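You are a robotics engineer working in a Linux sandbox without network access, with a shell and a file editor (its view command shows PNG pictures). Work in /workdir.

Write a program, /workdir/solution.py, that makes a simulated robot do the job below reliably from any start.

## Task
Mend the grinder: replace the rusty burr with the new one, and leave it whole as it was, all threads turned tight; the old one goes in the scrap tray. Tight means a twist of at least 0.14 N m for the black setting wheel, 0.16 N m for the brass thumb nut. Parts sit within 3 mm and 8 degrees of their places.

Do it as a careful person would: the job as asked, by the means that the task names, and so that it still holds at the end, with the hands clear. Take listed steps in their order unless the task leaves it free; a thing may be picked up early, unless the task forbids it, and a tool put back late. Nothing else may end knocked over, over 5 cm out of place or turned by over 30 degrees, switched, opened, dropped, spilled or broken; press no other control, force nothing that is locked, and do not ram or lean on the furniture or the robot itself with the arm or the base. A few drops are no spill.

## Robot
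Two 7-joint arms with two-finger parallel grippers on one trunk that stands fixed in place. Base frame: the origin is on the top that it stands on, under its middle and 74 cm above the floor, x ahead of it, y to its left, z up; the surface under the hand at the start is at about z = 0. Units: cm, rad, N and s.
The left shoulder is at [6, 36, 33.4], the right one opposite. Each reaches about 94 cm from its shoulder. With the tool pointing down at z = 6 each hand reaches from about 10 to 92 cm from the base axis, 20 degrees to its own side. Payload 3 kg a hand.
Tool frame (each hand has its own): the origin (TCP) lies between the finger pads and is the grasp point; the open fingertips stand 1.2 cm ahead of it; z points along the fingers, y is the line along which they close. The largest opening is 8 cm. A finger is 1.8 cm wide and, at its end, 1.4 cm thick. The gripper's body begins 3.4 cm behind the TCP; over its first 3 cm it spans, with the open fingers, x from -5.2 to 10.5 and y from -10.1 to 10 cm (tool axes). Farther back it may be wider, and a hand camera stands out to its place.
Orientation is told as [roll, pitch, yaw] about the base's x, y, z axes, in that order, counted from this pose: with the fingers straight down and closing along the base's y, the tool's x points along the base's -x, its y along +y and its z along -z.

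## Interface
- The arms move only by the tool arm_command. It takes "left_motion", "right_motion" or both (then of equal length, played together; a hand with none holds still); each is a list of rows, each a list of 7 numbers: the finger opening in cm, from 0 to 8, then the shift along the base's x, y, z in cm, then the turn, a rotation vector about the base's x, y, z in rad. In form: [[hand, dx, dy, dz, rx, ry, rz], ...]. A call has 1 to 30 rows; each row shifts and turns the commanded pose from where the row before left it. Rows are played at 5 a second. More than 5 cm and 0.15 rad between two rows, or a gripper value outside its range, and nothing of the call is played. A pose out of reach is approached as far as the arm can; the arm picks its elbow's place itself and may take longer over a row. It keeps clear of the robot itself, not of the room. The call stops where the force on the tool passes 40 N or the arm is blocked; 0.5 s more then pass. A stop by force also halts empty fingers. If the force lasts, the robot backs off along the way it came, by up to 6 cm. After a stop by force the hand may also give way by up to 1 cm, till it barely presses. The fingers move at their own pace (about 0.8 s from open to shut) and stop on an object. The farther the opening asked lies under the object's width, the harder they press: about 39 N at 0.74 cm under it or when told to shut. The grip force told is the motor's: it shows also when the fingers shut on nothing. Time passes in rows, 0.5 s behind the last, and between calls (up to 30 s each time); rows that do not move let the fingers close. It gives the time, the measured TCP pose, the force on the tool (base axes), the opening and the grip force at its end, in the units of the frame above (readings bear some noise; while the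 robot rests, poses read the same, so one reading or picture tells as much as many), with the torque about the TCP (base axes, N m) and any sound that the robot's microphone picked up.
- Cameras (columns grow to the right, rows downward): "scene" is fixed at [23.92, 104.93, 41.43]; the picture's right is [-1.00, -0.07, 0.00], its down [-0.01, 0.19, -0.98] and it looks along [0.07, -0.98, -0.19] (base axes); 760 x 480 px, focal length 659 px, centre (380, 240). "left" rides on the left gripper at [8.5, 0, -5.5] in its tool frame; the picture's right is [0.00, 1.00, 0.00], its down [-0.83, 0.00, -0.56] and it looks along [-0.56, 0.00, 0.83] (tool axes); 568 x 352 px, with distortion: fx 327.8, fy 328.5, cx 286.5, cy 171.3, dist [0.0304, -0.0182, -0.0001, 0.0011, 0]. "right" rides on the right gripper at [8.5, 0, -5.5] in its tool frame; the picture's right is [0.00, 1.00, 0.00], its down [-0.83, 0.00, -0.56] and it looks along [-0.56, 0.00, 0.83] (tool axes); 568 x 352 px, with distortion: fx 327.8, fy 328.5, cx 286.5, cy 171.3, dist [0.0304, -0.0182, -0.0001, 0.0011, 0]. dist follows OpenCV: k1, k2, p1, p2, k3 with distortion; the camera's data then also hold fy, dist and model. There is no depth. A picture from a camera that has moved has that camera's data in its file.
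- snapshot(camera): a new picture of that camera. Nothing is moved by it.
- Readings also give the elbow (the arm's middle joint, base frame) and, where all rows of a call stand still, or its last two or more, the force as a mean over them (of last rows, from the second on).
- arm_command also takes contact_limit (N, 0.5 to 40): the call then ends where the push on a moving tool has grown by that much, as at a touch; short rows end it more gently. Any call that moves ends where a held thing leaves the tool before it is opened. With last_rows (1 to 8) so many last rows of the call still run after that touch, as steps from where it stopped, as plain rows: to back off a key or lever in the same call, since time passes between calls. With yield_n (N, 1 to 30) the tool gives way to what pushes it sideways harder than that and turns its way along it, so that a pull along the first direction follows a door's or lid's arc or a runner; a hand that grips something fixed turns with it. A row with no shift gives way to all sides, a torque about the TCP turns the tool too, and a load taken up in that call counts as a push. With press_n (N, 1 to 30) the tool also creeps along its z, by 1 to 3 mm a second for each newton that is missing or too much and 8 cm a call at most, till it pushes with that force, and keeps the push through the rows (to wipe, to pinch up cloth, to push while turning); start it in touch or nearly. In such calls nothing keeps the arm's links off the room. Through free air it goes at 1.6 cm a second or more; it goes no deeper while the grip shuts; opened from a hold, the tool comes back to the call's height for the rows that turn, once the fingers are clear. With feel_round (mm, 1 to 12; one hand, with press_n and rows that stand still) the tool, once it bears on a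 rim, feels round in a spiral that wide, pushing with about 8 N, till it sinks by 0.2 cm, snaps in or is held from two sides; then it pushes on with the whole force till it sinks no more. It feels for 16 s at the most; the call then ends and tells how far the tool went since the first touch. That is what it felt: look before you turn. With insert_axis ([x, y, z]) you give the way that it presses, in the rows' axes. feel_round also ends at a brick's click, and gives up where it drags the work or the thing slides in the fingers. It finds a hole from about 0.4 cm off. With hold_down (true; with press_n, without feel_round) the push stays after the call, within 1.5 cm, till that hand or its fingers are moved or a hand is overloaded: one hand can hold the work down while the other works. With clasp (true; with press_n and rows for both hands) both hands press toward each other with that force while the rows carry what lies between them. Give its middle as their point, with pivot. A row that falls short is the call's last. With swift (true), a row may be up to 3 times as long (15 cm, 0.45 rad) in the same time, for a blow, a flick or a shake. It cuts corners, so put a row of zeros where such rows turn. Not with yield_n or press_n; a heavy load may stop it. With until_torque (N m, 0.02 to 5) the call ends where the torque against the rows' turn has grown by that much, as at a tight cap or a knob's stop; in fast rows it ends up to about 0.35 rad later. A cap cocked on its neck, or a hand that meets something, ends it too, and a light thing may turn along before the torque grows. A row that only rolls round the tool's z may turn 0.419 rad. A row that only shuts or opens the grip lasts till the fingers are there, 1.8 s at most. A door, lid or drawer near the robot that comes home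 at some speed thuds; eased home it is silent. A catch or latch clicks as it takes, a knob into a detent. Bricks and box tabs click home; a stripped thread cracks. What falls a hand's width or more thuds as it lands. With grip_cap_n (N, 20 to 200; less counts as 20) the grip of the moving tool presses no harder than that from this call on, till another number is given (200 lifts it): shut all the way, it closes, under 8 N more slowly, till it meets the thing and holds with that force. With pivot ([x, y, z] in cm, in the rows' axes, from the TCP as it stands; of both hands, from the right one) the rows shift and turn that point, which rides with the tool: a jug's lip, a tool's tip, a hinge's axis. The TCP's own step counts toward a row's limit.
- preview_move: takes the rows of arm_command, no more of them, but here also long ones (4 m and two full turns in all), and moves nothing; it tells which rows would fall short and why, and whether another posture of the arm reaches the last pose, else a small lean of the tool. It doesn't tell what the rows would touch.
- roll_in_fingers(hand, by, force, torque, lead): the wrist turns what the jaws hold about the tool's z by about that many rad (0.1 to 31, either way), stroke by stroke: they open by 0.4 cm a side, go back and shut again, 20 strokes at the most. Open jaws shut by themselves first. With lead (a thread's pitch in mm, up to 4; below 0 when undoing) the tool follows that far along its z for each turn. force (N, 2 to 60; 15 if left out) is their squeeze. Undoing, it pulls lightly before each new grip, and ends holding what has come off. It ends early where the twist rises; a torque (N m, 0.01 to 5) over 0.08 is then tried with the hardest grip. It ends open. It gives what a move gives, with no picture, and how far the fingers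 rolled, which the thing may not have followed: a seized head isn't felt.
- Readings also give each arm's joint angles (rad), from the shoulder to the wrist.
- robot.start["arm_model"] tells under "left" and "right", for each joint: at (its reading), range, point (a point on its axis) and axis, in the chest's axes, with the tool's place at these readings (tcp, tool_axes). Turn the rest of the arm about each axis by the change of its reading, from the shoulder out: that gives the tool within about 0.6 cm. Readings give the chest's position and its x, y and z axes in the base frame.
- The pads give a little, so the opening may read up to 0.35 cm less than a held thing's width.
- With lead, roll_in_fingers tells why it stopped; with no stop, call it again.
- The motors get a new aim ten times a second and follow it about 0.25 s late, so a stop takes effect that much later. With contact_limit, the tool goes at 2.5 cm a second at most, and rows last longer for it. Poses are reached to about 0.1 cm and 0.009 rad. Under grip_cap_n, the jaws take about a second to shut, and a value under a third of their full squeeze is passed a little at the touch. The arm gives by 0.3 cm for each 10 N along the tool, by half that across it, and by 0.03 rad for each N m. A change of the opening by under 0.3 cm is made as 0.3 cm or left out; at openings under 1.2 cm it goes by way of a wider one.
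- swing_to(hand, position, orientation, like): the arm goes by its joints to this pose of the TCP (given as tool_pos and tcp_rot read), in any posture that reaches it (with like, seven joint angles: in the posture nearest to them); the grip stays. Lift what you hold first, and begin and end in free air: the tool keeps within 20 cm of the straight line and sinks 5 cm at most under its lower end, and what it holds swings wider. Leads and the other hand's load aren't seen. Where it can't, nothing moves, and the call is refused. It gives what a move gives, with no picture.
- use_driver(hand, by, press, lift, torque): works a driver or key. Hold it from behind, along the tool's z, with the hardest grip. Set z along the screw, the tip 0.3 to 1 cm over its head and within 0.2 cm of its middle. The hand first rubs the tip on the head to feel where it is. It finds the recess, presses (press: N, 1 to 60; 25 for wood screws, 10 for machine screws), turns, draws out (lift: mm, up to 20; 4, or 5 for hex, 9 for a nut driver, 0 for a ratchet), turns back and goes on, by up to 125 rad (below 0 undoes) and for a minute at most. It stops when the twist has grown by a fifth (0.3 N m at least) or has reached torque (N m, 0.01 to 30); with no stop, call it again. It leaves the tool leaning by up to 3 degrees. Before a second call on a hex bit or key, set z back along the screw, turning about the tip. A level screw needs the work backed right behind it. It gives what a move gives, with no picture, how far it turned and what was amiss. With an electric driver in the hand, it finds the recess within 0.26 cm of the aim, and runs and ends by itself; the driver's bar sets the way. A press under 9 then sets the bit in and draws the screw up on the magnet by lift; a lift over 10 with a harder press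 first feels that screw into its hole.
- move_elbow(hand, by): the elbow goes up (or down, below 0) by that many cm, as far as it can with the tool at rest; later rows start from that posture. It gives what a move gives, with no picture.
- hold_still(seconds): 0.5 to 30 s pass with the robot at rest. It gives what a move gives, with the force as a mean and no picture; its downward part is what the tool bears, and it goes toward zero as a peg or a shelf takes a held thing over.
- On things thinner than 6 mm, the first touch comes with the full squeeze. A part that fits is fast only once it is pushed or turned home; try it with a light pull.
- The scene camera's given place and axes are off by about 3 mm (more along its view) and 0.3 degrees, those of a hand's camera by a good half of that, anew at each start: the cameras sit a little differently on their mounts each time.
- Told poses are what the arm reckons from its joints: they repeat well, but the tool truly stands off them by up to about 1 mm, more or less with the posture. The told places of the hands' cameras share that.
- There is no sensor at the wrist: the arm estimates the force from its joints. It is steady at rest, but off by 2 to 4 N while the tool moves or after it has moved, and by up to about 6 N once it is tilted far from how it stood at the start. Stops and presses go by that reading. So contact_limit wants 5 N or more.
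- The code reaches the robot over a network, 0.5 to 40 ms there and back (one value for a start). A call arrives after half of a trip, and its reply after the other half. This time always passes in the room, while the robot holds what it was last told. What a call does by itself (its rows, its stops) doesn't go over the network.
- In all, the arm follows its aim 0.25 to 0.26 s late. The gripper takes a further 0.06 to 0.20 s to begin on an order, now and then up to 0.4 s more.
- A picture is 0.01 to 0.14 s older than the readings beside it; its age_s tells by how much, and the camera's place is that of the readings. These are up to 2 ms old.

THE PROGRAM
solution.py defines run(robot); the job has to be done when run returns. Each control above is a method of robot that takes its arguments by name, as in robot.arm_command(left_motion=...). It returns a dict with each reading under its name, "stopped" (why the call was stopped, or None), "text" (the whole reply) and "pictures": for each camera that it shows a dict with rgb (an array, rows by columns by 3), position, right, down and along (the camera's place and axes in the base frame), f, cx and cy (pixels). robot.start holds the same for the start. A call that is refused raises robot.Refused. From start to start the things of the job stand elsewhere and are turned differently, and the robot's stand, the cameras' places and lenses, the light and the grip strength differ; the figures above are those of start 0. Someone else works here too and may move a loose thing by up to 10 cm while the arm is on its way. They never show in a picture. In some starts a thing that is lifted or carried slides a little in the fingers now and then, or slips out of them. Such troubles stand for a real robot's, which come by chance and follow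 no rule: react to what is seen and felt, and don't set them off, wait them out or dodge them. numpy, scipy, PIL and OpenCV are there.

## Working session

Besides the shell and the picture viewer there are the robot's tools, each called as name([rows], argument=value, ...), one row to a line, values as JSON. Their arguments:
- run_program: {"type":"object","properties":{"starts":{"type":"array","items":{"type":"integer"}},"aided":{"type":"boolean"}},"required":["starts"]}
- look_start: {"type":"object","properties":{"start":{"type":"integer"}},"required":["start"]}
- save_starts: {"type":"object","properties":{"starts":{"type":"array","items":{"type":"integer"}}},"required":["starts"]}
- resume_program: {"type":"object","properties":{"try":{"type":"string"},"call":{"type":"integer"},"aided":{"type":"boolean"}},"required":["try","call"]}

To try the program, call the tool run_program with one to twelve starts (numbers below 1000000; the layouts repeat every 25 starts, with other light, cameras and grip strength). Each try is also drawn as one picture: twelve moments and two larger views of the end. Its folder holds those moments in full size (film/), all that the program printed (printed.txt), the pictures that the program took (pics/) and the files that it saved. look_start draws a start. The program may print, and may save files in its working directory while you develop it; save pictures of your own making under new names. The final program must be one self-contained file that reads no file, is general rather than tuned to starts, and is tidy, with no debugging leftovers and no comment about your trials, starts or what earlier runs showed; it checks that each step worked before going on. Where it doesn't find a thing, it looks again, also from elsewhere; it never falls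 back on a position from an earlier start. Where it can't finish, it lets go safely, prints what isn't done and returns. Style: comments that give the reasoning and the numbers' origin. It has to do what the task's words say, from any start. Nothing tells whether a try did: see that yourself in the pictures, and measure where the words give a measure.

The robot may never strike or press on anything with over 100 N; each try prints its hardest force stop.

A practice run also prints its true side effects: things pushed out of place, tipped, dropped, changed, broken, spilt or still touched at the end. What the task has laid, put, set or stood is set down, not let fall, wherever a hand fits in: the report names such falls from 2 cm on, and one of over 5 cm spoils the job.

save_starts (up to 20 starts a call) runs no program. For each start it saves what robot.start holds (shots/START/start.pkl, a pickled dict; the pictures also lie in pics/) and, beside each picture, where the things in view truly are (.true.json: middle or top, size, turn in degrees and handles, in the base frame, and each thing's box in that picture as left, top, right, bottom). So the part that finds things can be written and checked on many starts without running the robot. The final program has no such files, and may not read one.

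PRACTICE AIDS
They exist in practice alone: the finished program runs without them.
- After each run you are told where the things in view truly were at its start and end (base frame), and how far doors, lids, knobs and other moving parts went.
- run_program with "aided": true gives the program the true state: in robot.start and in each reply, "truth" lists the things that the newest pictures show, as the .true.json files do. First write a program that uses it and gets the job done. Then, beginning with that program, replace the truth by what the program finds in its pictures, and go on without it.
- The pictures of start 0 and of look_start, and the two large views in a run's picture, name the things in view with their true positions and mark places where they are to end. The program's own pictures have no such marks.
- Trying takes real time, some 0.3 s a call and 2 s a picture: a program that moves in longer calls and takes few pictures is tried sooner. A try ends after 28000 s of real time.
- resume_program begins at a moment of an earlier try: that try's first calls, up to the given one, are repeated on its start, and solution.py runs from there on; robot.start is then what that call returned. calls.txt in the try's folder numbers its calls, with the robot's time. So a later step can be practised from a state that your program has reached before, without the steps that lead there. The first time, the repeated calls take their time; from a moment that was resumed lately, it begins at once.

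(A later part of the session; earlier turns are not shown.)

run_program(starts=[65,77,85,64,66,67,68,71,82,74,69,70], aided=true)

```text
start 65: the program ran to its end; ended at 1005 s after 759 calls; force stops 0; side effects: none; picture: runs/029_start65/film.png
truly, at the start (base frame, cm): grinder body middle [23.3, -18.3, 8.3], turned -50.0 degrees; new burr middle [12.4, 1.8, 1.9], turned -148.0 degrees; brass hopper middle [23.3, -18.3, 10.0], turned -50.0 degrees; crank middle [25.7, -21.1, 16.3], turned -50.0 degrees; black setting wheel middle [23.3, -18.3, 13.7], turned -50.0 degrees; brass thumb nut middle [23.3, -18.3, 16.4], turned -50.0 degrees; scrap top [53.5, -34.2, 0.4], turned -47.0 degrees; coffee maker brew button middle [59.0, 20.2, 37.2], slid to -0.0 (shut 0.0, open 0.3); coffee maker lid middle [54.3, 29.1, 39.9], turned to -0.0 degrees (shut 0.0, open 85.0); coffee maker power button middle [63.3, 24.4, 37.2], slid to -0.0 (shut 0.0, open 0.3); coffee maker water tank middle [66.3, 17.1, 27.7], turned -135.0 degrees; spice grinder leaflet middle [48.3, 1.8, 13.3], turned -41.0 degrees; capsule coffee maker middle [59.4, 24.0, 28.5], turned -135.0 degrees
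truly, at the end (base frame, cm): grinder body middle [23.3, -18.3, 8.3], turned -50.0 degrees; new burr middle [23.3, -18.3, 9.0], turned -121.0 degrees; brass hopper middle [23.3, -18.4, 10.0], turned -50.0 degrees; crank middle [25.6, -21.1, 16.3], turned -50.0 degrees; black setting wheel middle [23.3, -18.3, 13.7], turned 112.0 degrees; brass thumb nut middle [23.3, -18.3, 16.4], turned -26.0 degrees; rusty burr middle [53.0, -34.1, 1.7], turned -46.0 degrees; scrap top [53.5, -34.2, 0.4], turned -47.0 degrees; spares board middle [15.0, 3.2, 0.5], turned -33.0 degrees; spice grinder leaflet middle [48.3, 1.8, 13.3], turned -41.0 degrees
truly, parts that move: coffee maker brew button slides from 0 (shut) to 3 (open) mm: -0 at the start, -0 to -0 on the way, -0 at the end; coffee maker lid turns from 0 (shut) to 85 (open) degrees: -0 at the start, -0 to -0 on the way, -0 at the end; coffee maker power button slides from 0 (shut) to 3 (open) mm: -0 at the start, -0 to -0 on the way, -0 at the end
DONE cpu 101

start 77: the program ran to its end; ended at 654 s after 475 calls; force stops 0; side effects: none; picture: runs/029_start77/film.png
truly, at the start (base frame, cm): grinder body middle [29.0, -6.2, 8.3], turned -48.0 degrees; new burr middle [14.1, 4.2, 1.9], turned 8.0 degrees; brass hopper middle [29.0, -6.2, 10.0], turned -48.0 degrees; crank middle [31.4, -8.9, 16.3], turned -48.0 degrees; black setting wheel middle [29.0, -6.2, 13.7], turned -48.0 degrees; brass thumb nut middle [29.0, -6.2, 16.4], turned -48.0 degrees; scrap top [53.0, -26.3, 0.4], turned -16.0 degrees; coffee maker brew button middle [59.0, 27.2, 37.2], slid to -0.0 (shut 0.0, open 0.3); coffee maker power button middle [63.3, 31.5, 37.2], slid to -0.0 (shut 0.0, open 0.3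); coffee maker lid middle [54.4, 36.2, 39.9], turned to -0.0 degrees (shut 0.0, open 85.0); coffee maker water tank middle [66.3, 24.2, 27.7], turned -135.0 degrees; capsule coffee maker middle [59.4, 31.1, 28.5], turned -135.0 degrees; capsule coffee maker socket switch middle [81.7, 17.8, 30.9], turned to 9.0 degrees (shut -9.0, open 9.0); spice grinder leaflet middle [54.1, 2.2, 13.3], turned -50.0 degrees; scrap tray middle [53.0, -26.3, 1.1], turned -16.0 degrees; capsule coffee maker plug middle [83.0, 20.2, 27.5], turned -135.0 degrees
truly, at the end (base frame, cm): grinder body middle [29.0, -6.2, 8.3], turned -48.0 degrees; new burr middle [28.9, -6.2, 9.0], turned -82.0 degrees; brass hopper middle [28.9, -6.2, 10.0], turned -48.0 degrees; crank middle [31.3, -9.0, 16.3], turned -50.0 degrees; black setting wheel middle [29.0, -6.2, 13.7], turned -20.0 degrees; brass thumb nut middle [29.0, -6.2, 16.4], turned -36.0 degrees; rusty burr middle [53.5, -26.2, 1.7], turned -46.0 degrees; scrap top [53.0, -26.3, 0.4], turned -16.0 degrees; spice grinder leaflet middle [54.1, 2.2, 13.3], turned -50.0 degrees; spares board middle [13.7, 7.6, 0.5], turned -46.0 degrees; coffee maker brew button middle [59.0, 27.2, 37.2], slid to -0.0 (shut 0.0, open 0.3); scrap tray middle [53.0, -26.3, 1.1], turned -16.0 degrees; capsule coffee maker middle [59.4, 31.1, 28.5], turned -135.0 degrees
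truly, parts that move: coffee maker brew button slides from 0 (shut) to 3 (open) mm: -0 at the start, -0 to -0 on the way, -0 at the end; coffee maker power button slides from 0 (shut) to 3 (open) mm: -0 at the start, -0 to -0 on the way, -0 at the end; coffee maker lid turns from 0 (shut) to 85 (open) degrees: -0 at the start, -0 to -0 on the way, -0 at the end; capsule coffee maker socket switch turns from -9 (shut) to 9 (open) degrees: 9 at the start, 9 to 9 on the way, 9 at the end
DONE cpu 58

start 85: the program ran to its end; ended at 977 s after 802 calls; force stops 0; side effects: none; picture: runs/029_start85/film.png
truly, at the start (base frame, cm): grinder body middle [22.4, 20.1, 8.3], turned -57.0 degrees; new burr middle [41.5, 36.8, 1.9], turned 155.0 degrees; brass hopper middle [22.4, 20.1, 10.0], turned -57.0 degrees; crank middle [24.4, 17.0, 16.3], turned -57.0 degrees; black setting wheel middle [22.4, 20.1, 13.7], turned -57.0 degrees; brass thumb nut middle [22.4, 20.1, 16.4], turned -57.0 degrees; scrap top [37.7, -19.0, 0.4], turned -94.0 degrees; coffee maker water tank middle [84.0, 10.2, 27.7], turned 180.0 degrees; spice grinder leaflet middle [59.2, 15.2, 13.3], turned -99.0 degrees; mild coffee capsule middle [80.7, 49.2, 18.8], turned 179.0 degrees; mild coffee capsule middle [80.6, 45.4, 18.8], turned 179.0 degrees; spares board middle [38.7, 35.0, 0.5], turned -98.0 degrees; capsule coffee maker middle [84.0, 20.0, 28.5], turned 180.0 degrees; capsule coffee maker cord middle [89.3, -1.0, 18.9]; dark coffee capsule middle [84.5, 49.2, 18.8], turned 179.0 degrees; capsule tray middle [84.0, 47.0, 18.3], turned 180.0 degrees
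truly, at the end (base frame, cm): grinder body middle [22.4, 20.1, 8.3], turned -57.0 degrees; new burr middle [22.5, 20.1, 9.0], turned 60.0 degrees; brass hopper middle [22.5, 20.1, 10.0], turned -58.0 degrees; crank middle [24.4, 17.0, 16.3], turned -58.0 degrees; black setting wheel middle [22.4, 20.1, 13.7], turned 112.0 degrees; brass thumb nut middle [22.4, 20.1, 16.4], turned -68.0 degrees; rusty burr middle [37.6, -19.3, 1.7], turned -34.0 degrees; scrap top [37.7, -19.0, 0.4], turned -94.0 degrees; spares board middle [38.7, 35.1, 0.5], turned -98.0 degrees; spice grinder leaflet middle [59.2, 15.2, 13.3], turned -99.0 degrees
truly, parts that move: coffee maker lid turns from 0 (shut) to 85 (open) degrees: -0 at the start, -0 to -0 on the way, -0 at the end
DONE cpu 63

start 64: the program ran to its end; ended at 896 s after 654 calls; force stops 0; side effects: none; picture: runs/029_start64/film.png
truly, at the start (base frame, cm): grinder body middle [18.8, -15.8, 8.3], turned -1.0 degrees; new burr middle [17.6, 0.9, 1.9], turned 30.0 degrees; brass hopper middle [18.8, -15.8, 10.0], turned -1.0 degrees; crank middle [22.4, -15.9, 16.3], turned -1.0 degrees; black setting wheel middle [18.8, -15.8, 13.7], turned -1.0 degrees; brass thumb nut middle [18.8, -15.8, 16.4], turned -1.0 degrees; scrap top [52.3, -34.4, 0.4], turned -49.0 degrees; coffee maker brew button middle [59.0, 20.2, 37.2], slid to -0.0 (shut 0.0, open 0.3); spice grinder leaflet middle [51.5, -2.9, 13.3], turned -54.0 degrees; coffee maker water tank middle [66.3, 17.1, 27.7], turned -135.0 degrees; coffee maker power button middle [63.3, 24.4, 37.2], slid to -0.0 (shut 0.0, open 0.3); capsule coffee maker middle [59.4, 24.0, 28.5], turned -135.0 degrees; coffee maker lid middle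 [54.3, 29.1, 39.9], turned to -0.0 degrees (shut 0.0, open 85.0); capsule coffee maker cord middle [78.0, 12.9, 18.9]
truly, at the end (base frame, cm): grinder body middle [18.7, -15.8, 8.3], turned -1.0 degrees; new burr middle [18.7, -15.7, 9.0], turned -43.0 degrees; brass hopper middle [18.7, -15.7, 10.0], turned -1.0 degrees; crank middle [22.4, -15.9, 16.3], turned -2.0 degrees; black setting wheel middle [18.7, -15.8, 13.7], turned -109.0 degrees; brass thumb nut middle [18.7, -15.8, 16.4], turned -76.0 degrees; rusty burr middle [52.4, -34.5, 1.7], turned 177.0 degrees; scrap top [52.3, -34.4, 0.4], turned -49.0 degrees; spares board middle [15.2, 2.3, 0.5], turned -41.0 degrees; spice grinder leaflet middle [51.5, -2.9, 13.3], turned -54.0 degrees
truly, parts that move: coffee maker brew button slides from 0 (shut) to 3 (open) mm: -0 at the start, -0 to -0 on the way, -0 at the end; coffee maker power button slides from 0 (shut) to 3 (open) mm: -0 at the start, -0 to -0 on the way, -0 at the end; coffee maker lid turns from 0 (shut) to 85 (open) degrees: -0 at the start, -0 to -0 on the way, -0 at the end
DONE cpu 63

start 66: the program ran to its end; ended at 705 s after 516 calls; force stops 0; side effects: none; picture: runs/029_start66/film.png
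truly, at the start (base frame, cm): grinder body middle [25.3, -4.7, 8.3], turned -85.0 degrees; new burr middle [16.0, 9.4, 1.9], turned -63.0 degrees; brass hopper middle [25.3, -4.7, 10.0], turned -85.0 degrees; crank middle [25.7, -8.4, 16.3], turned -85.0 degrees; black setting wheel middle [25.3, -4.7, 13.7], turned -85.0 degrees; brass thumb nut middle [25.3, -4.7, 16.4], turned -85.0 degrees; scrap top [52.2, -26.0, 0.4], turned -35.0 degrees; coffee maker brew button middle [59.0, 27.2, 37.2], slid to -0.0 (shut 0.0, open 0.3); coffee maker lid middle [54.3, 36.2, 39.9], turned to -0.0 degrees (shut 0.0, open 85.0); coffee maker power button middle [63.3, 31.5, 37.2], slid to -0.0 (shut 0.0, open 0.3); coffee maker water tank middle [66.3, 24.2, 27.7], turned -135.0 degrees; capsule coffee maker middle [59.4, 31.1, 28.5], turned -135.0 degrees; capsule coffee maker socket switch middle [81.7, 17.8, 30.9], turned to 9.0 degrees (shut -9.0, open 9.0); spice grinder leaflet middle [51.3, 4.4, 13.3], turned -38.0 degrees; capsule coffee maker plug middle [83.0, 20.2, 27.5], turned -135.0 degrees; capsule coffee maker cord middle [78.0, 20.0, 18.9]
truly, at the end (base frame, cm): grinder body middle [25.3, -4.7, 8.3], turned -85.0 degrees; new burr middle [25.4, -4.8, 9.0], turned 11.0 degrees; brass hopper middle [25.4, -4.8, 10.0], turned -86.0 degrees; crank middle [25.6, -8.3, 16.3], turned -86.0 degrees; black setting wheel middle [25.3, -4.7, 13.7], turned 154.0 degrees; brass thumb nut middle [25.3, -4.7, 16.4], turned -116.0 degrees; rusty burr middle [52.0, -26.0, 1.7], turned -65.0 degrees; scrap top [52.2, -26.0, 0.4], turned -35.0 degrees; spice grinder leaflet middle [51.3, 4.4, 13.3], turned -38.0 degrees; spares board middle [16.1, 9.4, 0.5], turned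 -63.0 degrees; coffee maker brew button middle [59.0, 27.2, 37.2], slid to -0.0 (shut 0.0, open 0.3); scrap tray middle [52.2, -26.0, 1.1], turned -35.0 degrees; capsule coffee maker middle [59.4, 31.1, 28.5], turned -135.0 degrees
truly, parts that move: coffee maker brew button slides from 0 (shut) to 3 (open) mm: -0 at the start, -0 to -0 on the way, -0 at the end; coffee maker lid turns from 0 (shut) to 85 (open) degrees: -0 at the start, -0 to -0 on the way, -0 at the end; coffee maker power button slides from 0 (shut) to 3 (open) mm: -0 at the start, -0 to -0 on the way, -0 at the end; capsule coffee maker socket switch turns from -9 (shut) to 9 (open) degrees: 9 at the start, 9 to 9 on the way, 9 at the end
DONE cpu 51

start 67: the program ran to its end; ended at 659 s after 483 calls; force stops 0; side effects: none; picture: runs/029_start67/film.png
truly, at the start (base frame, cm): grinder body middle [17.1, 14.0, 8.3], turned -59.0 degrees; new burr middle [34.5, 27.1, 1.9], turned -100.0 degrees; brass hopper middle [17.1, 14.0, 10.0], turned -59.0 degrees; crank middle [19.0, 10.9, 16.3], turned -59.0 degrees; black setting wheel middle [17.1, 14.0, 13.7], turned -59.0 degrees; brass thumb nut middle [17.1, 14.0, 16.4], turned -59.0 degrees; rusty burr middle [17.1, 14.0, 9.0], turned -59.0 degrees; scrap top [37.0, -25.7, 0.4], turned -92.0 degrees; spice grinder leaflet middle [59.9, 1.1, 13.3], turned -95.0 degrees; coffee maker water tank middle [84.0, 0.2, 27.7], turned 180.0 degrees; capsule coffee maker middle [84.0, 10.0, 28.5], turned 180.0 degrees; spares board middle [34.5, 27.1, 0.5], turned -100.0 degrees
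truly, at the end (base frame, cm): grinder body middle [17.1, 14.0, 8.3], turned -59.0 degrees; new burr middle [17.0, 14.0, 9.0], turned 48.0 degrees; brass hopper middle [17.1, 14.1, 10.0], turned -58.0 degrees; crank middle [18.9, 10.9, 16.3], turned -59.0 degrees; black setting wheel middle [17.1, 14.0, 13.7], turned 86.0 degrees; brass thumb nut middle [17.1, 14.0, 16.4], turned -64.0 degrees; rusty burr middle [36.9, -25.0, 1.7], turned -120.0 degrees; scrap top [37.0, -25.7, 0.4], turned -92.0 degrees; spares board middle [34.5, 27.1, 0.5], turned -100.0 degrees
DONE cpu 42

start 68: the program ran to its end; ended at 711 s after 528 calls; force stops 0; side effects: none; picture: runs/029_start68/film.png
truly, at the start (base frame, cm): grinder body middle [24.3, -12.7, 8.3], turned -65.0 degrees; new burr middle [15.5, 4.0, 1.9], turned -68.0 degrees; brass hopper middle [24.3, -12.7, 10.0], turned -65.0 degrees; crank middle [25.9, -16.0, 16.3], turned -65.0 degrees; black setting wheel middle [24.3, -12.7, 13.7], turned -65.0 degrees; brass thumb nut middle [24.3, -12.7, 16.4], turned -65.0 degrees; scrap top [52.0, -33.2, 0.4], turned -49.0 degrees; coffee maker brew button middle [59.0, 20.1, 37.2], slid to -0.0 (shut 0.0, open 0.3); coffee maker water tank middle [66.3, 17.1, 27.7], turned -135.0 degrees; coffee maker power button middle [63.3, 24.4, 37.2], slid to -0.0 (shut 0.0, open 0.3); coffee maker lid middle [54.3, 29.1, 39.9], turned to -0.0 degrees (shut 0.0, open 85.0); spice grinder leaflet middle [51.1, -0.7, 13.3], turned -50.0 degrees; capsule coffee maker middle [59.4, 24.0, 28.5], turned -135.0 degrees; capsule coffee maker socket switch middle [81.7, 10.7, 30.9], turned to 9.0 degrees (shut -9.0, open 9.0)
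truly, at the end (base frame, cm): grinder body middle [24.3, -12.6, 8.3], turned -65.0 degrees; new burr middle [24.3, -12.7, 9.0], turned -144.0 degrees; brass hopper middle [24.3, -12.7, 10.0], turned -65.0 degrees; crank middle [25.8, -16.0, 16.3], turned -67.0 degrees; black setting wheel middle [24.3, -12.6, 13.7], turned 118.0 degrees; brass thumb nut middle [24.3, -12.6, 16.4], turned -131.0 degrees; rusty burr middle [51.8, -33.0, 1.7], turned 160.0 degrees; scrap top [52.0, -33.2, 0.4], turned -49.0 degrees; spares board middle [15.5, 4.0, 0.5], turned -68.0 degrees; spice grinder leaflet middle [51.1, -0.7, 13.3], turned -50.0 degrees
truly, parts that move: coffee maker brew button slides from 0 (shut) to 3 (open) mm: -0 at the start, -0 to -0 on the way, -0 at the end; coffee maker power button slides from 0 (shut) to 3 (open) mm: -0 at the start, -0 to -0 on the way, -0 at the end; coffee maker lid turns from 0 (shut) to 85 (open) degrees: -0 at the start, -0 to -0 on the way, -0 at the end; capsule coffee maker socket switch turns from -9 (shut) to 9 (open) degrees: 9 at the start, 9 to 9 on the way, 9 at the end
DONE cpu 75

start 71: the program ran to its end; ended at 713 s after 498 calls; force stops 0; side effects: none; picture: runs/029_start71/film.png
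truly, at the start (base frame, cm): grinder body middle [22.7, -6.9, 8.3], turned -65.0 degrees; new burr middle [15.3, 7.6, 1.9], turned 125.0 degrees; brass hopper middle [22.7, -6.9, 10.0], turned -65.0 degrees; crank middle [24.3, -10.3, 16.3], turned -65.0 degrees; black setting wheel middle [22.7, -6.9, 13.7], turned -65.0 degrees; brass thumb nut middle [22.7, -6.9, 16.4], turned -65.0 degrees; scrap top [52.9, -26.4, 0.4], turned -42.0 degrees; coffee maker brew button middle [59.0, 27.2, 37.2], slid to -0.0 (shut 0.0, open 0.3); coffee maker water tank middle [66.3, 24.2, 27.7], turned -135.0 degrees; coffee maker lid middle [54.4, 36.2, 39.9], turned to -0.0 degrees (shut 0.0, open 85.0); capsule coffee maker middle [59.4, 31.1, 28.5], turned -135.0 degrees; spice grinder leaflet middle [51.3, 5.2, 13.3], turned -42.0 degrees; capsule coffee maker socket switch middle [81.7, 17.8, 30.9], turned to 9.0 degrees (shut -9.0, open 9.0); scrap tray middle [52.9, -26.4, 1.1], turned -42.0 degrees; capsule coffee maker plug middle [83.0, 20.2, 27.5], turned -135.0 degrees; capsule coffee maker cord middle [78.0, 20.0, 18.9]
truly, at the end (base frame, cm): grinder body middle [22.7, -6.9, 8.3], turned -65.0 degrees; new burr middle [15.3, 7.6, 1.9], turned 125.0 degrees; brass hopper middle [22.7, -6.9, 10.0], turned -65.0 degrees; crank middle [43.6, -16.0, 1.9], turned 0.0 degrees; black setting wheel middle [22.7, -6.9, 13.7], turned 71.0 degrees; rusty burr middle [22.7, -6.9, 9.0], turned -65.0 degrees; scrap top [52.9, -26.4, 0.4], turned -42.0 degrees; spares board middle [16.1, 10.4, 0.5], turned -43.0 degrees; spice grinder leaflet middle [51.3, 5.2, 13.3], turned -42.0 degrees; scrap tray middle [52.9, -26.4, 1.1], turned -42.0 degrees
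truly, parts that move: coffee maker brew button slides from 0 (shut) to 3 (open) mm: -0 at the start, -0 to -0 on the way, -0 at the end; coffee maker lid turns from 0 (shut) to 85 (open) degrees: -0 at the start, -0 to -0 on the way, -0 at the end; capsule coffee maker socket switch turns from -9 (shut) to 9 (open) degrees: 9 at the start, 9 to 9 on the way, 9 at the end
DONE cpu 179

start 82: the program ran to its end; ended at 702 s after 459 calls; force stops 0; side effects: none; picture: runs/029_start82/film.png
truly, at the start (base frame, cm): grinder body middle [17.4, 15.7, 8.3], turned -103.0 degrees; new burr middle [28.5, 29.0, 1.9], turned -52.0 degrees; brass hopper middle [17.4, 15.7, 10.0], turned -103.0 degrees; crank middle [16.6, 12.1, 16.3], turned -103.0 degrees; black setting wheel middle [17.4, 15.7, 13.7], turned -103.0 degrees; brass thumb nut middle [17.4, 15.7, 16.4], turned -103.0 degrees; rusty burr middle [17.4, 15.7, 9.0], turned -103.0 degrees; scrap top [32.0, -19.0, 0.4], turned -90.0 degrees; coffee maker water tank middle [79.0, 5.2, 27.7], turned 180.0 degrees; coffee maker lid middle [79.0, 22.1, 39.9], turned to -0.0 degrees (shut 0.0, open 85.0); capsule coffee maker middle [79.0, 15.0, 28.5], turned 180.0 degrees; capsule coffee maker socket switch middle [85.4, -10.2, 30.9], turned to 9.0 degrees (shut -9.0, open 9.0); capsule coffee maker plug middle [88.0, -9.4, 27.5], turned 180.0 degrees; spice grinder leaflet middle [54.8, 8.1, 13.3], turned -87.0 degrees; capsule coffee maker cord middle [84.3, -6.0, 18.9]; mild coffee capsule middle [75.6, 40.4, 18.8], turned 179.0 degrees
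truly, at the end (base frame, cm): grinder body middle [17.4, 15.7, 8.3], turned -103.0 degrees; new burr middle [28.5, 29.0, 1.9], turned -52.0 degrees; brass hopper middle [17.4, 15.6, 10.0], turned -103.0 degrees; crank middle [13.0, -1.5, 1.9], turned -154.0 degrees; black setting wheel middle [17.4, 15.7, 13.7], turned -103.0 degrees; brass thumb nut middle [31.1, 3.1, 0.9], turned -54.0 degrees; rusty burr middle [17.4, 15.6, 9.0], turned -103.0 degrees; scrap top [32.0, -19.0, 0.4], turned -90.0 degrees; scrap tray middle [32.0, -19.0, 1.1], turned -90.0 degrees; spares board middle [28.9, 31.4, 0.5], turned -86.0 degrees; spice grinder leaflet middle [54.8, 8.1, 13.3], turned -87.0 degrees
truly, parts that move: coffee maker lid turns from 0 (shut) to 85 (open) degrees: -0 at the start, -0 to -0 on the way, -0 at the end; capsule coffee maker socket switch turns from -9 (shut) to 9 (open) degrees: 9 at the start, 9 to 9 on the way, 9 at the end
DONE cpu 263

start 74: the program ran to its end; ended at 314 s after 246 calls; force stops 0; side effects: none; picture: runs/029_start74/film.png
truly, at the start (base frame, cm): grinder body middle [18.9, -23.8, 8.3], turned -47.0 degrees; new burr middle [17.3, 6.5, 1.9], turned 90.0 degrees; brass hopper middle [18.9, -23.8, 10.0], turned -47.0 degrees; crank middle [21.4, -26.4, 16.3], turned -47.0 degrees; black setting wheel middle [18.9, -23.8, 13.7], turned -47.0 degrees; brass thumb nut middle [18.9, -23.8, 16.4], turned -47.0 degrees; scrap top [51.6, -32.7, 0.4], turned -44.0 degrees; coffee maker brew button middle [59.0, 20.1, 37.2], slid to -0.0 (shut 0.0, open 0.3); coffee maker water tank middle [66.3, 17.1, 27.7], turned -135.0 degrees; spice grinder leaflet middle [55.2, -7.1, 13.3], turned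 -51.0 degrees; coffee maker power button middle [63.3, 24.4, 37.2], slid to -0.0 (shut 0.0, open 0.3); coffee maker lid middle [54.3, 29.1, 39.9], turned to -0.0 degrees (shut 0.0, open 85.0); capsule coffee maker middle [59.4, 24.0, 28.5], turned -135.0 degrees; capsule coffee maker plug middle [83.0, 13.1, 27.5], turned -135.0 degrees; capsule coffee maker cord middle [78.0, 12.9, 18.9]
truly, at the end (base frame, cm): grinder body middle [18.9, -23.8, 8.3], turned -47.0 degrees; new burr middle [27.6, -5.5, 1.3], turned 166.0 degrees; brass hopper middle [18.9, -23.8, 10.0], turned -47.0 degrees; crank middle [21.4, -26.4, 16.3], turned -47.0 degrees; black setting wheel middle [18.9, -23.8, 13.7], turned -47.0 degrees; brass thumb nut middle [18.9, -23.8, 16.4], turned -47.0 degrees; scrap top [51.6, -32.7, 0.4], turned -44.0 degrees; spares board middle [14.4, 4.8, 0.5], turned -28.0 degrees; spice grinder leaflet middle [55.2, -7.1, 13.3], turned -51.0 degrees; scrap tray middle [51.6, -32.7, 1.1], turned -44.0 degrees
truly, parts that move: coffee maker brew button slides from 0 (shut) to 3 (open) mm: -0 at the start, -0 to -0 on the way, -0 at the end; coffee maker power button slides from 0 (shut) to 3 (open) mm: -0 at the start, -0 to -0 on the way, -0 at the end; coffee maker lid turns from 0 (shut) to 85 (open) degrees: -0 at the start, -0 to -0 on the way, -0 at the end
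DONE cpu 82

start 69: the program ran to its end; ended at 456 s after 312 calls; force stops 0; side effects: none; picture: runs/029_start69/film.png
truly, at the start (base frame, cm): grinder body middle [20.4, 20.7, 8.3], turned -87.0 degrees; new burr middle [38.3, 40.1, 1.9], turned -75.0 degrees; brass hopper middle [20.4, 20.7, 10.0], turned -87.0 degrees; crank middle [20.6, 17.1, 16.3], turned -87.0 degrees; black setting wheel middle [20.4, 20.7, 13.7], turned -87.0 degrees; brass thumb nut middle [20.4, 20.7, 16.4], turned -87.0 degrees; scrap top [38.8, -17.0, 0.4], turned -94.0 degrees; spice grinder leaflet middle [59.9, 15.5, 13.3], turned -97.0 degrees; spares board middle [38.3, 40.1, 0.5], turned -75.0 degrees; coffee maker water tank middle [84.0, 10.2, 27.7], turned 180.0 degrees; mild coffee capsule middle [80.7, 49.2, 18.8], turned 179.0 degrees; mild coffee capsule middle [80.6, 45.4, 18.8], turned 179.0 degrees; capsule coffee maker middle [84.0, 20.0, 28.5], turned 180.0 degrees; coffee maker lid middle [84.0, 27.1, 39.9], turned to -0.0 degrees (shut 0.0, open 85.0); dark coffee capsule middle [84.5, 49.2, 18.8], turned 179.0 degrees; capsule tray middle [84.0, 47.0, 18.3], turned 180.0 degrees
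truly, at the end (base frame, cm): grinder body middle [20.4, 20.7, 8.3], turned -87.0 degrees; new burr middle [38.3, 40.1, 1.9], turned -75.0 degrees; brass hopper middle [20.4, 20.7, 10.0], turned -87.0 degrees; crank middle [20.6, 17.0, 16.1], turned -87.0 degrees; black setting wheel middle [20.4, 20.7, 13.7], turned -87.0 degrees; brass thumb nut middle [26.9, 3.2, 0.9], turned -108.0 degrees; rusty burr middle [20.4, 20.7, 9.0], turned -87.0 degrees; scrap top [38.8, -17.0, 0.4], turned -94.0 degrees; spares board middle [38.3, 40.1, 0.5], turned -75.0 degrees; spice grinder leaflet middle [59.9, 15.5, 13.3], turned -97.0 degrees
truly, parts that move: coffee maker lid turns from 0 (shut) to 85 (open) degrees: -0 at the start, -0 to -0 on the way, -0 at the end
DONE cpu 160

start 70: the program ran to its end; ended at 595 s after 411 calls; force stops 0; side effects: none; picture: runs/029_start70/film.png
truly, at the start (base frame, cm): grinder body middle [17.8, -16.2, 8.3], turned -85.0 degrees; new burr middle [9.2, 8.1, 1.9], turned 47.0 degrees; brass hopper middle [17.8, -16.2, 10.0], turned -85.0 degrees; crank middle [18.1, -19.8, 16.3], turned -85.0 degrees; black setting wheel middle [17.8, -16.2, 13.7], turned -85.0 degrees; brass thumb nut middle [17.8, -16.2, 16.4], turned -85.0 degrees; scrap top [52.3, -25.9, 0.4], turned -55.0 degrees; coffee maker brew button middle [59.0, 27.2, 37.2], slid to -0.0 (shut 0.0, open 0.3); spice grinder leaflet middle [51.8, 3.1, 13.3], turned -47.0 degrees; coffee maker water tank middle [66.3, 24.2, 27.7], turned -135.0 degrees; coffee maker power button middle [63.3, 31.5, 37.2], slid to -0.0 (shut 0.0, open 0.3)
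truly, at the end (base frame, cm): grinder body middle [17.8, -16.2, 8.3], turned -85.0 degrees; new burr middle [9.2, 8.1, 1.9], turned 47.0 degrees; brass hopper middle [17.9, -16.2, 10.0], turned -85.0 degrees; crank middle [27.0, -5.6, 1.9], turned -75.0 degrees; black setting wheel middle [17.8, -16.2, 13.7], turned 139.0 degrees; brass thumb nut middle [36.0, -18.0, 0.9], turned -17.0 degrees; rusty burr middle [17.9, -16.2, 9.0], turned -85.0 degrees; scrap top [52.3, -25.9, 0.4], turned -55.0 degrees; spares board middle [12.6, 6.9, 0.5], turned -58.0 degrees; spice grinder leaflet middle [51.8, 3.1, 13.3], turned -47.0 degrees; scrap tray middle [52.3, -25.9, 1.1], turned -55.0 degrees
truly, parts that move: coffee maker brew button slides from 0 (shut) to 3 (open) mm: -0 at the start, -0 to -0 on the way, -0 at the end; coffee maker power button slides from 0 (shut) to 3 (open) mm: -0 at the start, -0 to -0 on the way, -0 at the end; coffee maker lid turns from 0 (shut) to 85 (open) degrees: -0 at the start, -0 to -0 on the way, -0 at the end
DONE cpu 138
```

```bash
cd /workdir; ls runs | tail -20; cat /tmp/mocks_a.txt | cut -c1-200 | head -60
```

```text
028_start45
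028_start46
028_start49
028_start52
028_start54
028_start55
028_start59
028_start60
029_start64
029_start65
029_start66
029_start67
029_start68
029_start69
029_start70
029_start71
029_start74
029_start77
029_start82
029_start85
26 llllllllllll WHOLE [443] DONE cpu 37 t 594 calls 443 retries 0 []
28 llllllllllll WHOLE [446] DONE cpu 41 t 591 calls 446 retries 0 []
29 llllllllllll WHOLE [441] DONE cpu 35 t 587 calls 441 retries 0 []
31 llllllllllll WHOLE [445] DONE cpu 32 t 580 calls 445 retries 0 []
32 rrrrrrlrrrrr WHOLE [460] DONE cpu 35 t 617 calls 460 retries 0 []
33 llllllllllll WHOLE [442] DONE cpu 43 t 588 calls 442 retries 0 []
34 llllllllllll WHOLE [441] DONE cpu 42 t 581 calls 441 retries 0 []
35 rrrrrrlrrrrr WHOLE [463] DONE cpu 41 t 617 calls 463 retries 0 []
36 llllllllllll WHOLE [443] DONE cpu 43 t 588 calls 443 retries 0 []
37 rrrrrrrrrrrr WHOLE [443] DONE cpu 37 t 588 calls 443 retries 0 []
38 rrrrrrlrrrrr WHOLE [460] DONE cpu 37 t 615 calls 460 retries 0 []
39 llllllllllll WHOLE [448] DONE cpu 41 t 604 calls 448 retries 0 []
40 lllllrrlllll WHOLE [467] DONE cpu 43 t 621 calls 467 retries 0 []
41 llllllrlllll WHOLE [464] DONE cpu 43 t 614 calls 464 retries 0 []
42 rrrrrrrrrrrr WHOLE [446] DONE cpu 40 t 599 calls 446 retries 0 []
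43 llllllllllll WHOLE [446] DONE cpu 65 t 591 calls 446 retries 0 []
45 llllllllllll WHOLE [443] DONE cpu 40 t 581 calls 443 retries 0 []
46 llllllrlllll WHOLE [460] DONE cpu 44 t 610 calls 460 retries 0 []
49 llllllllllll WHOLE [560] DONE cpu 37 t 691 calls 560 retries 0 []
```

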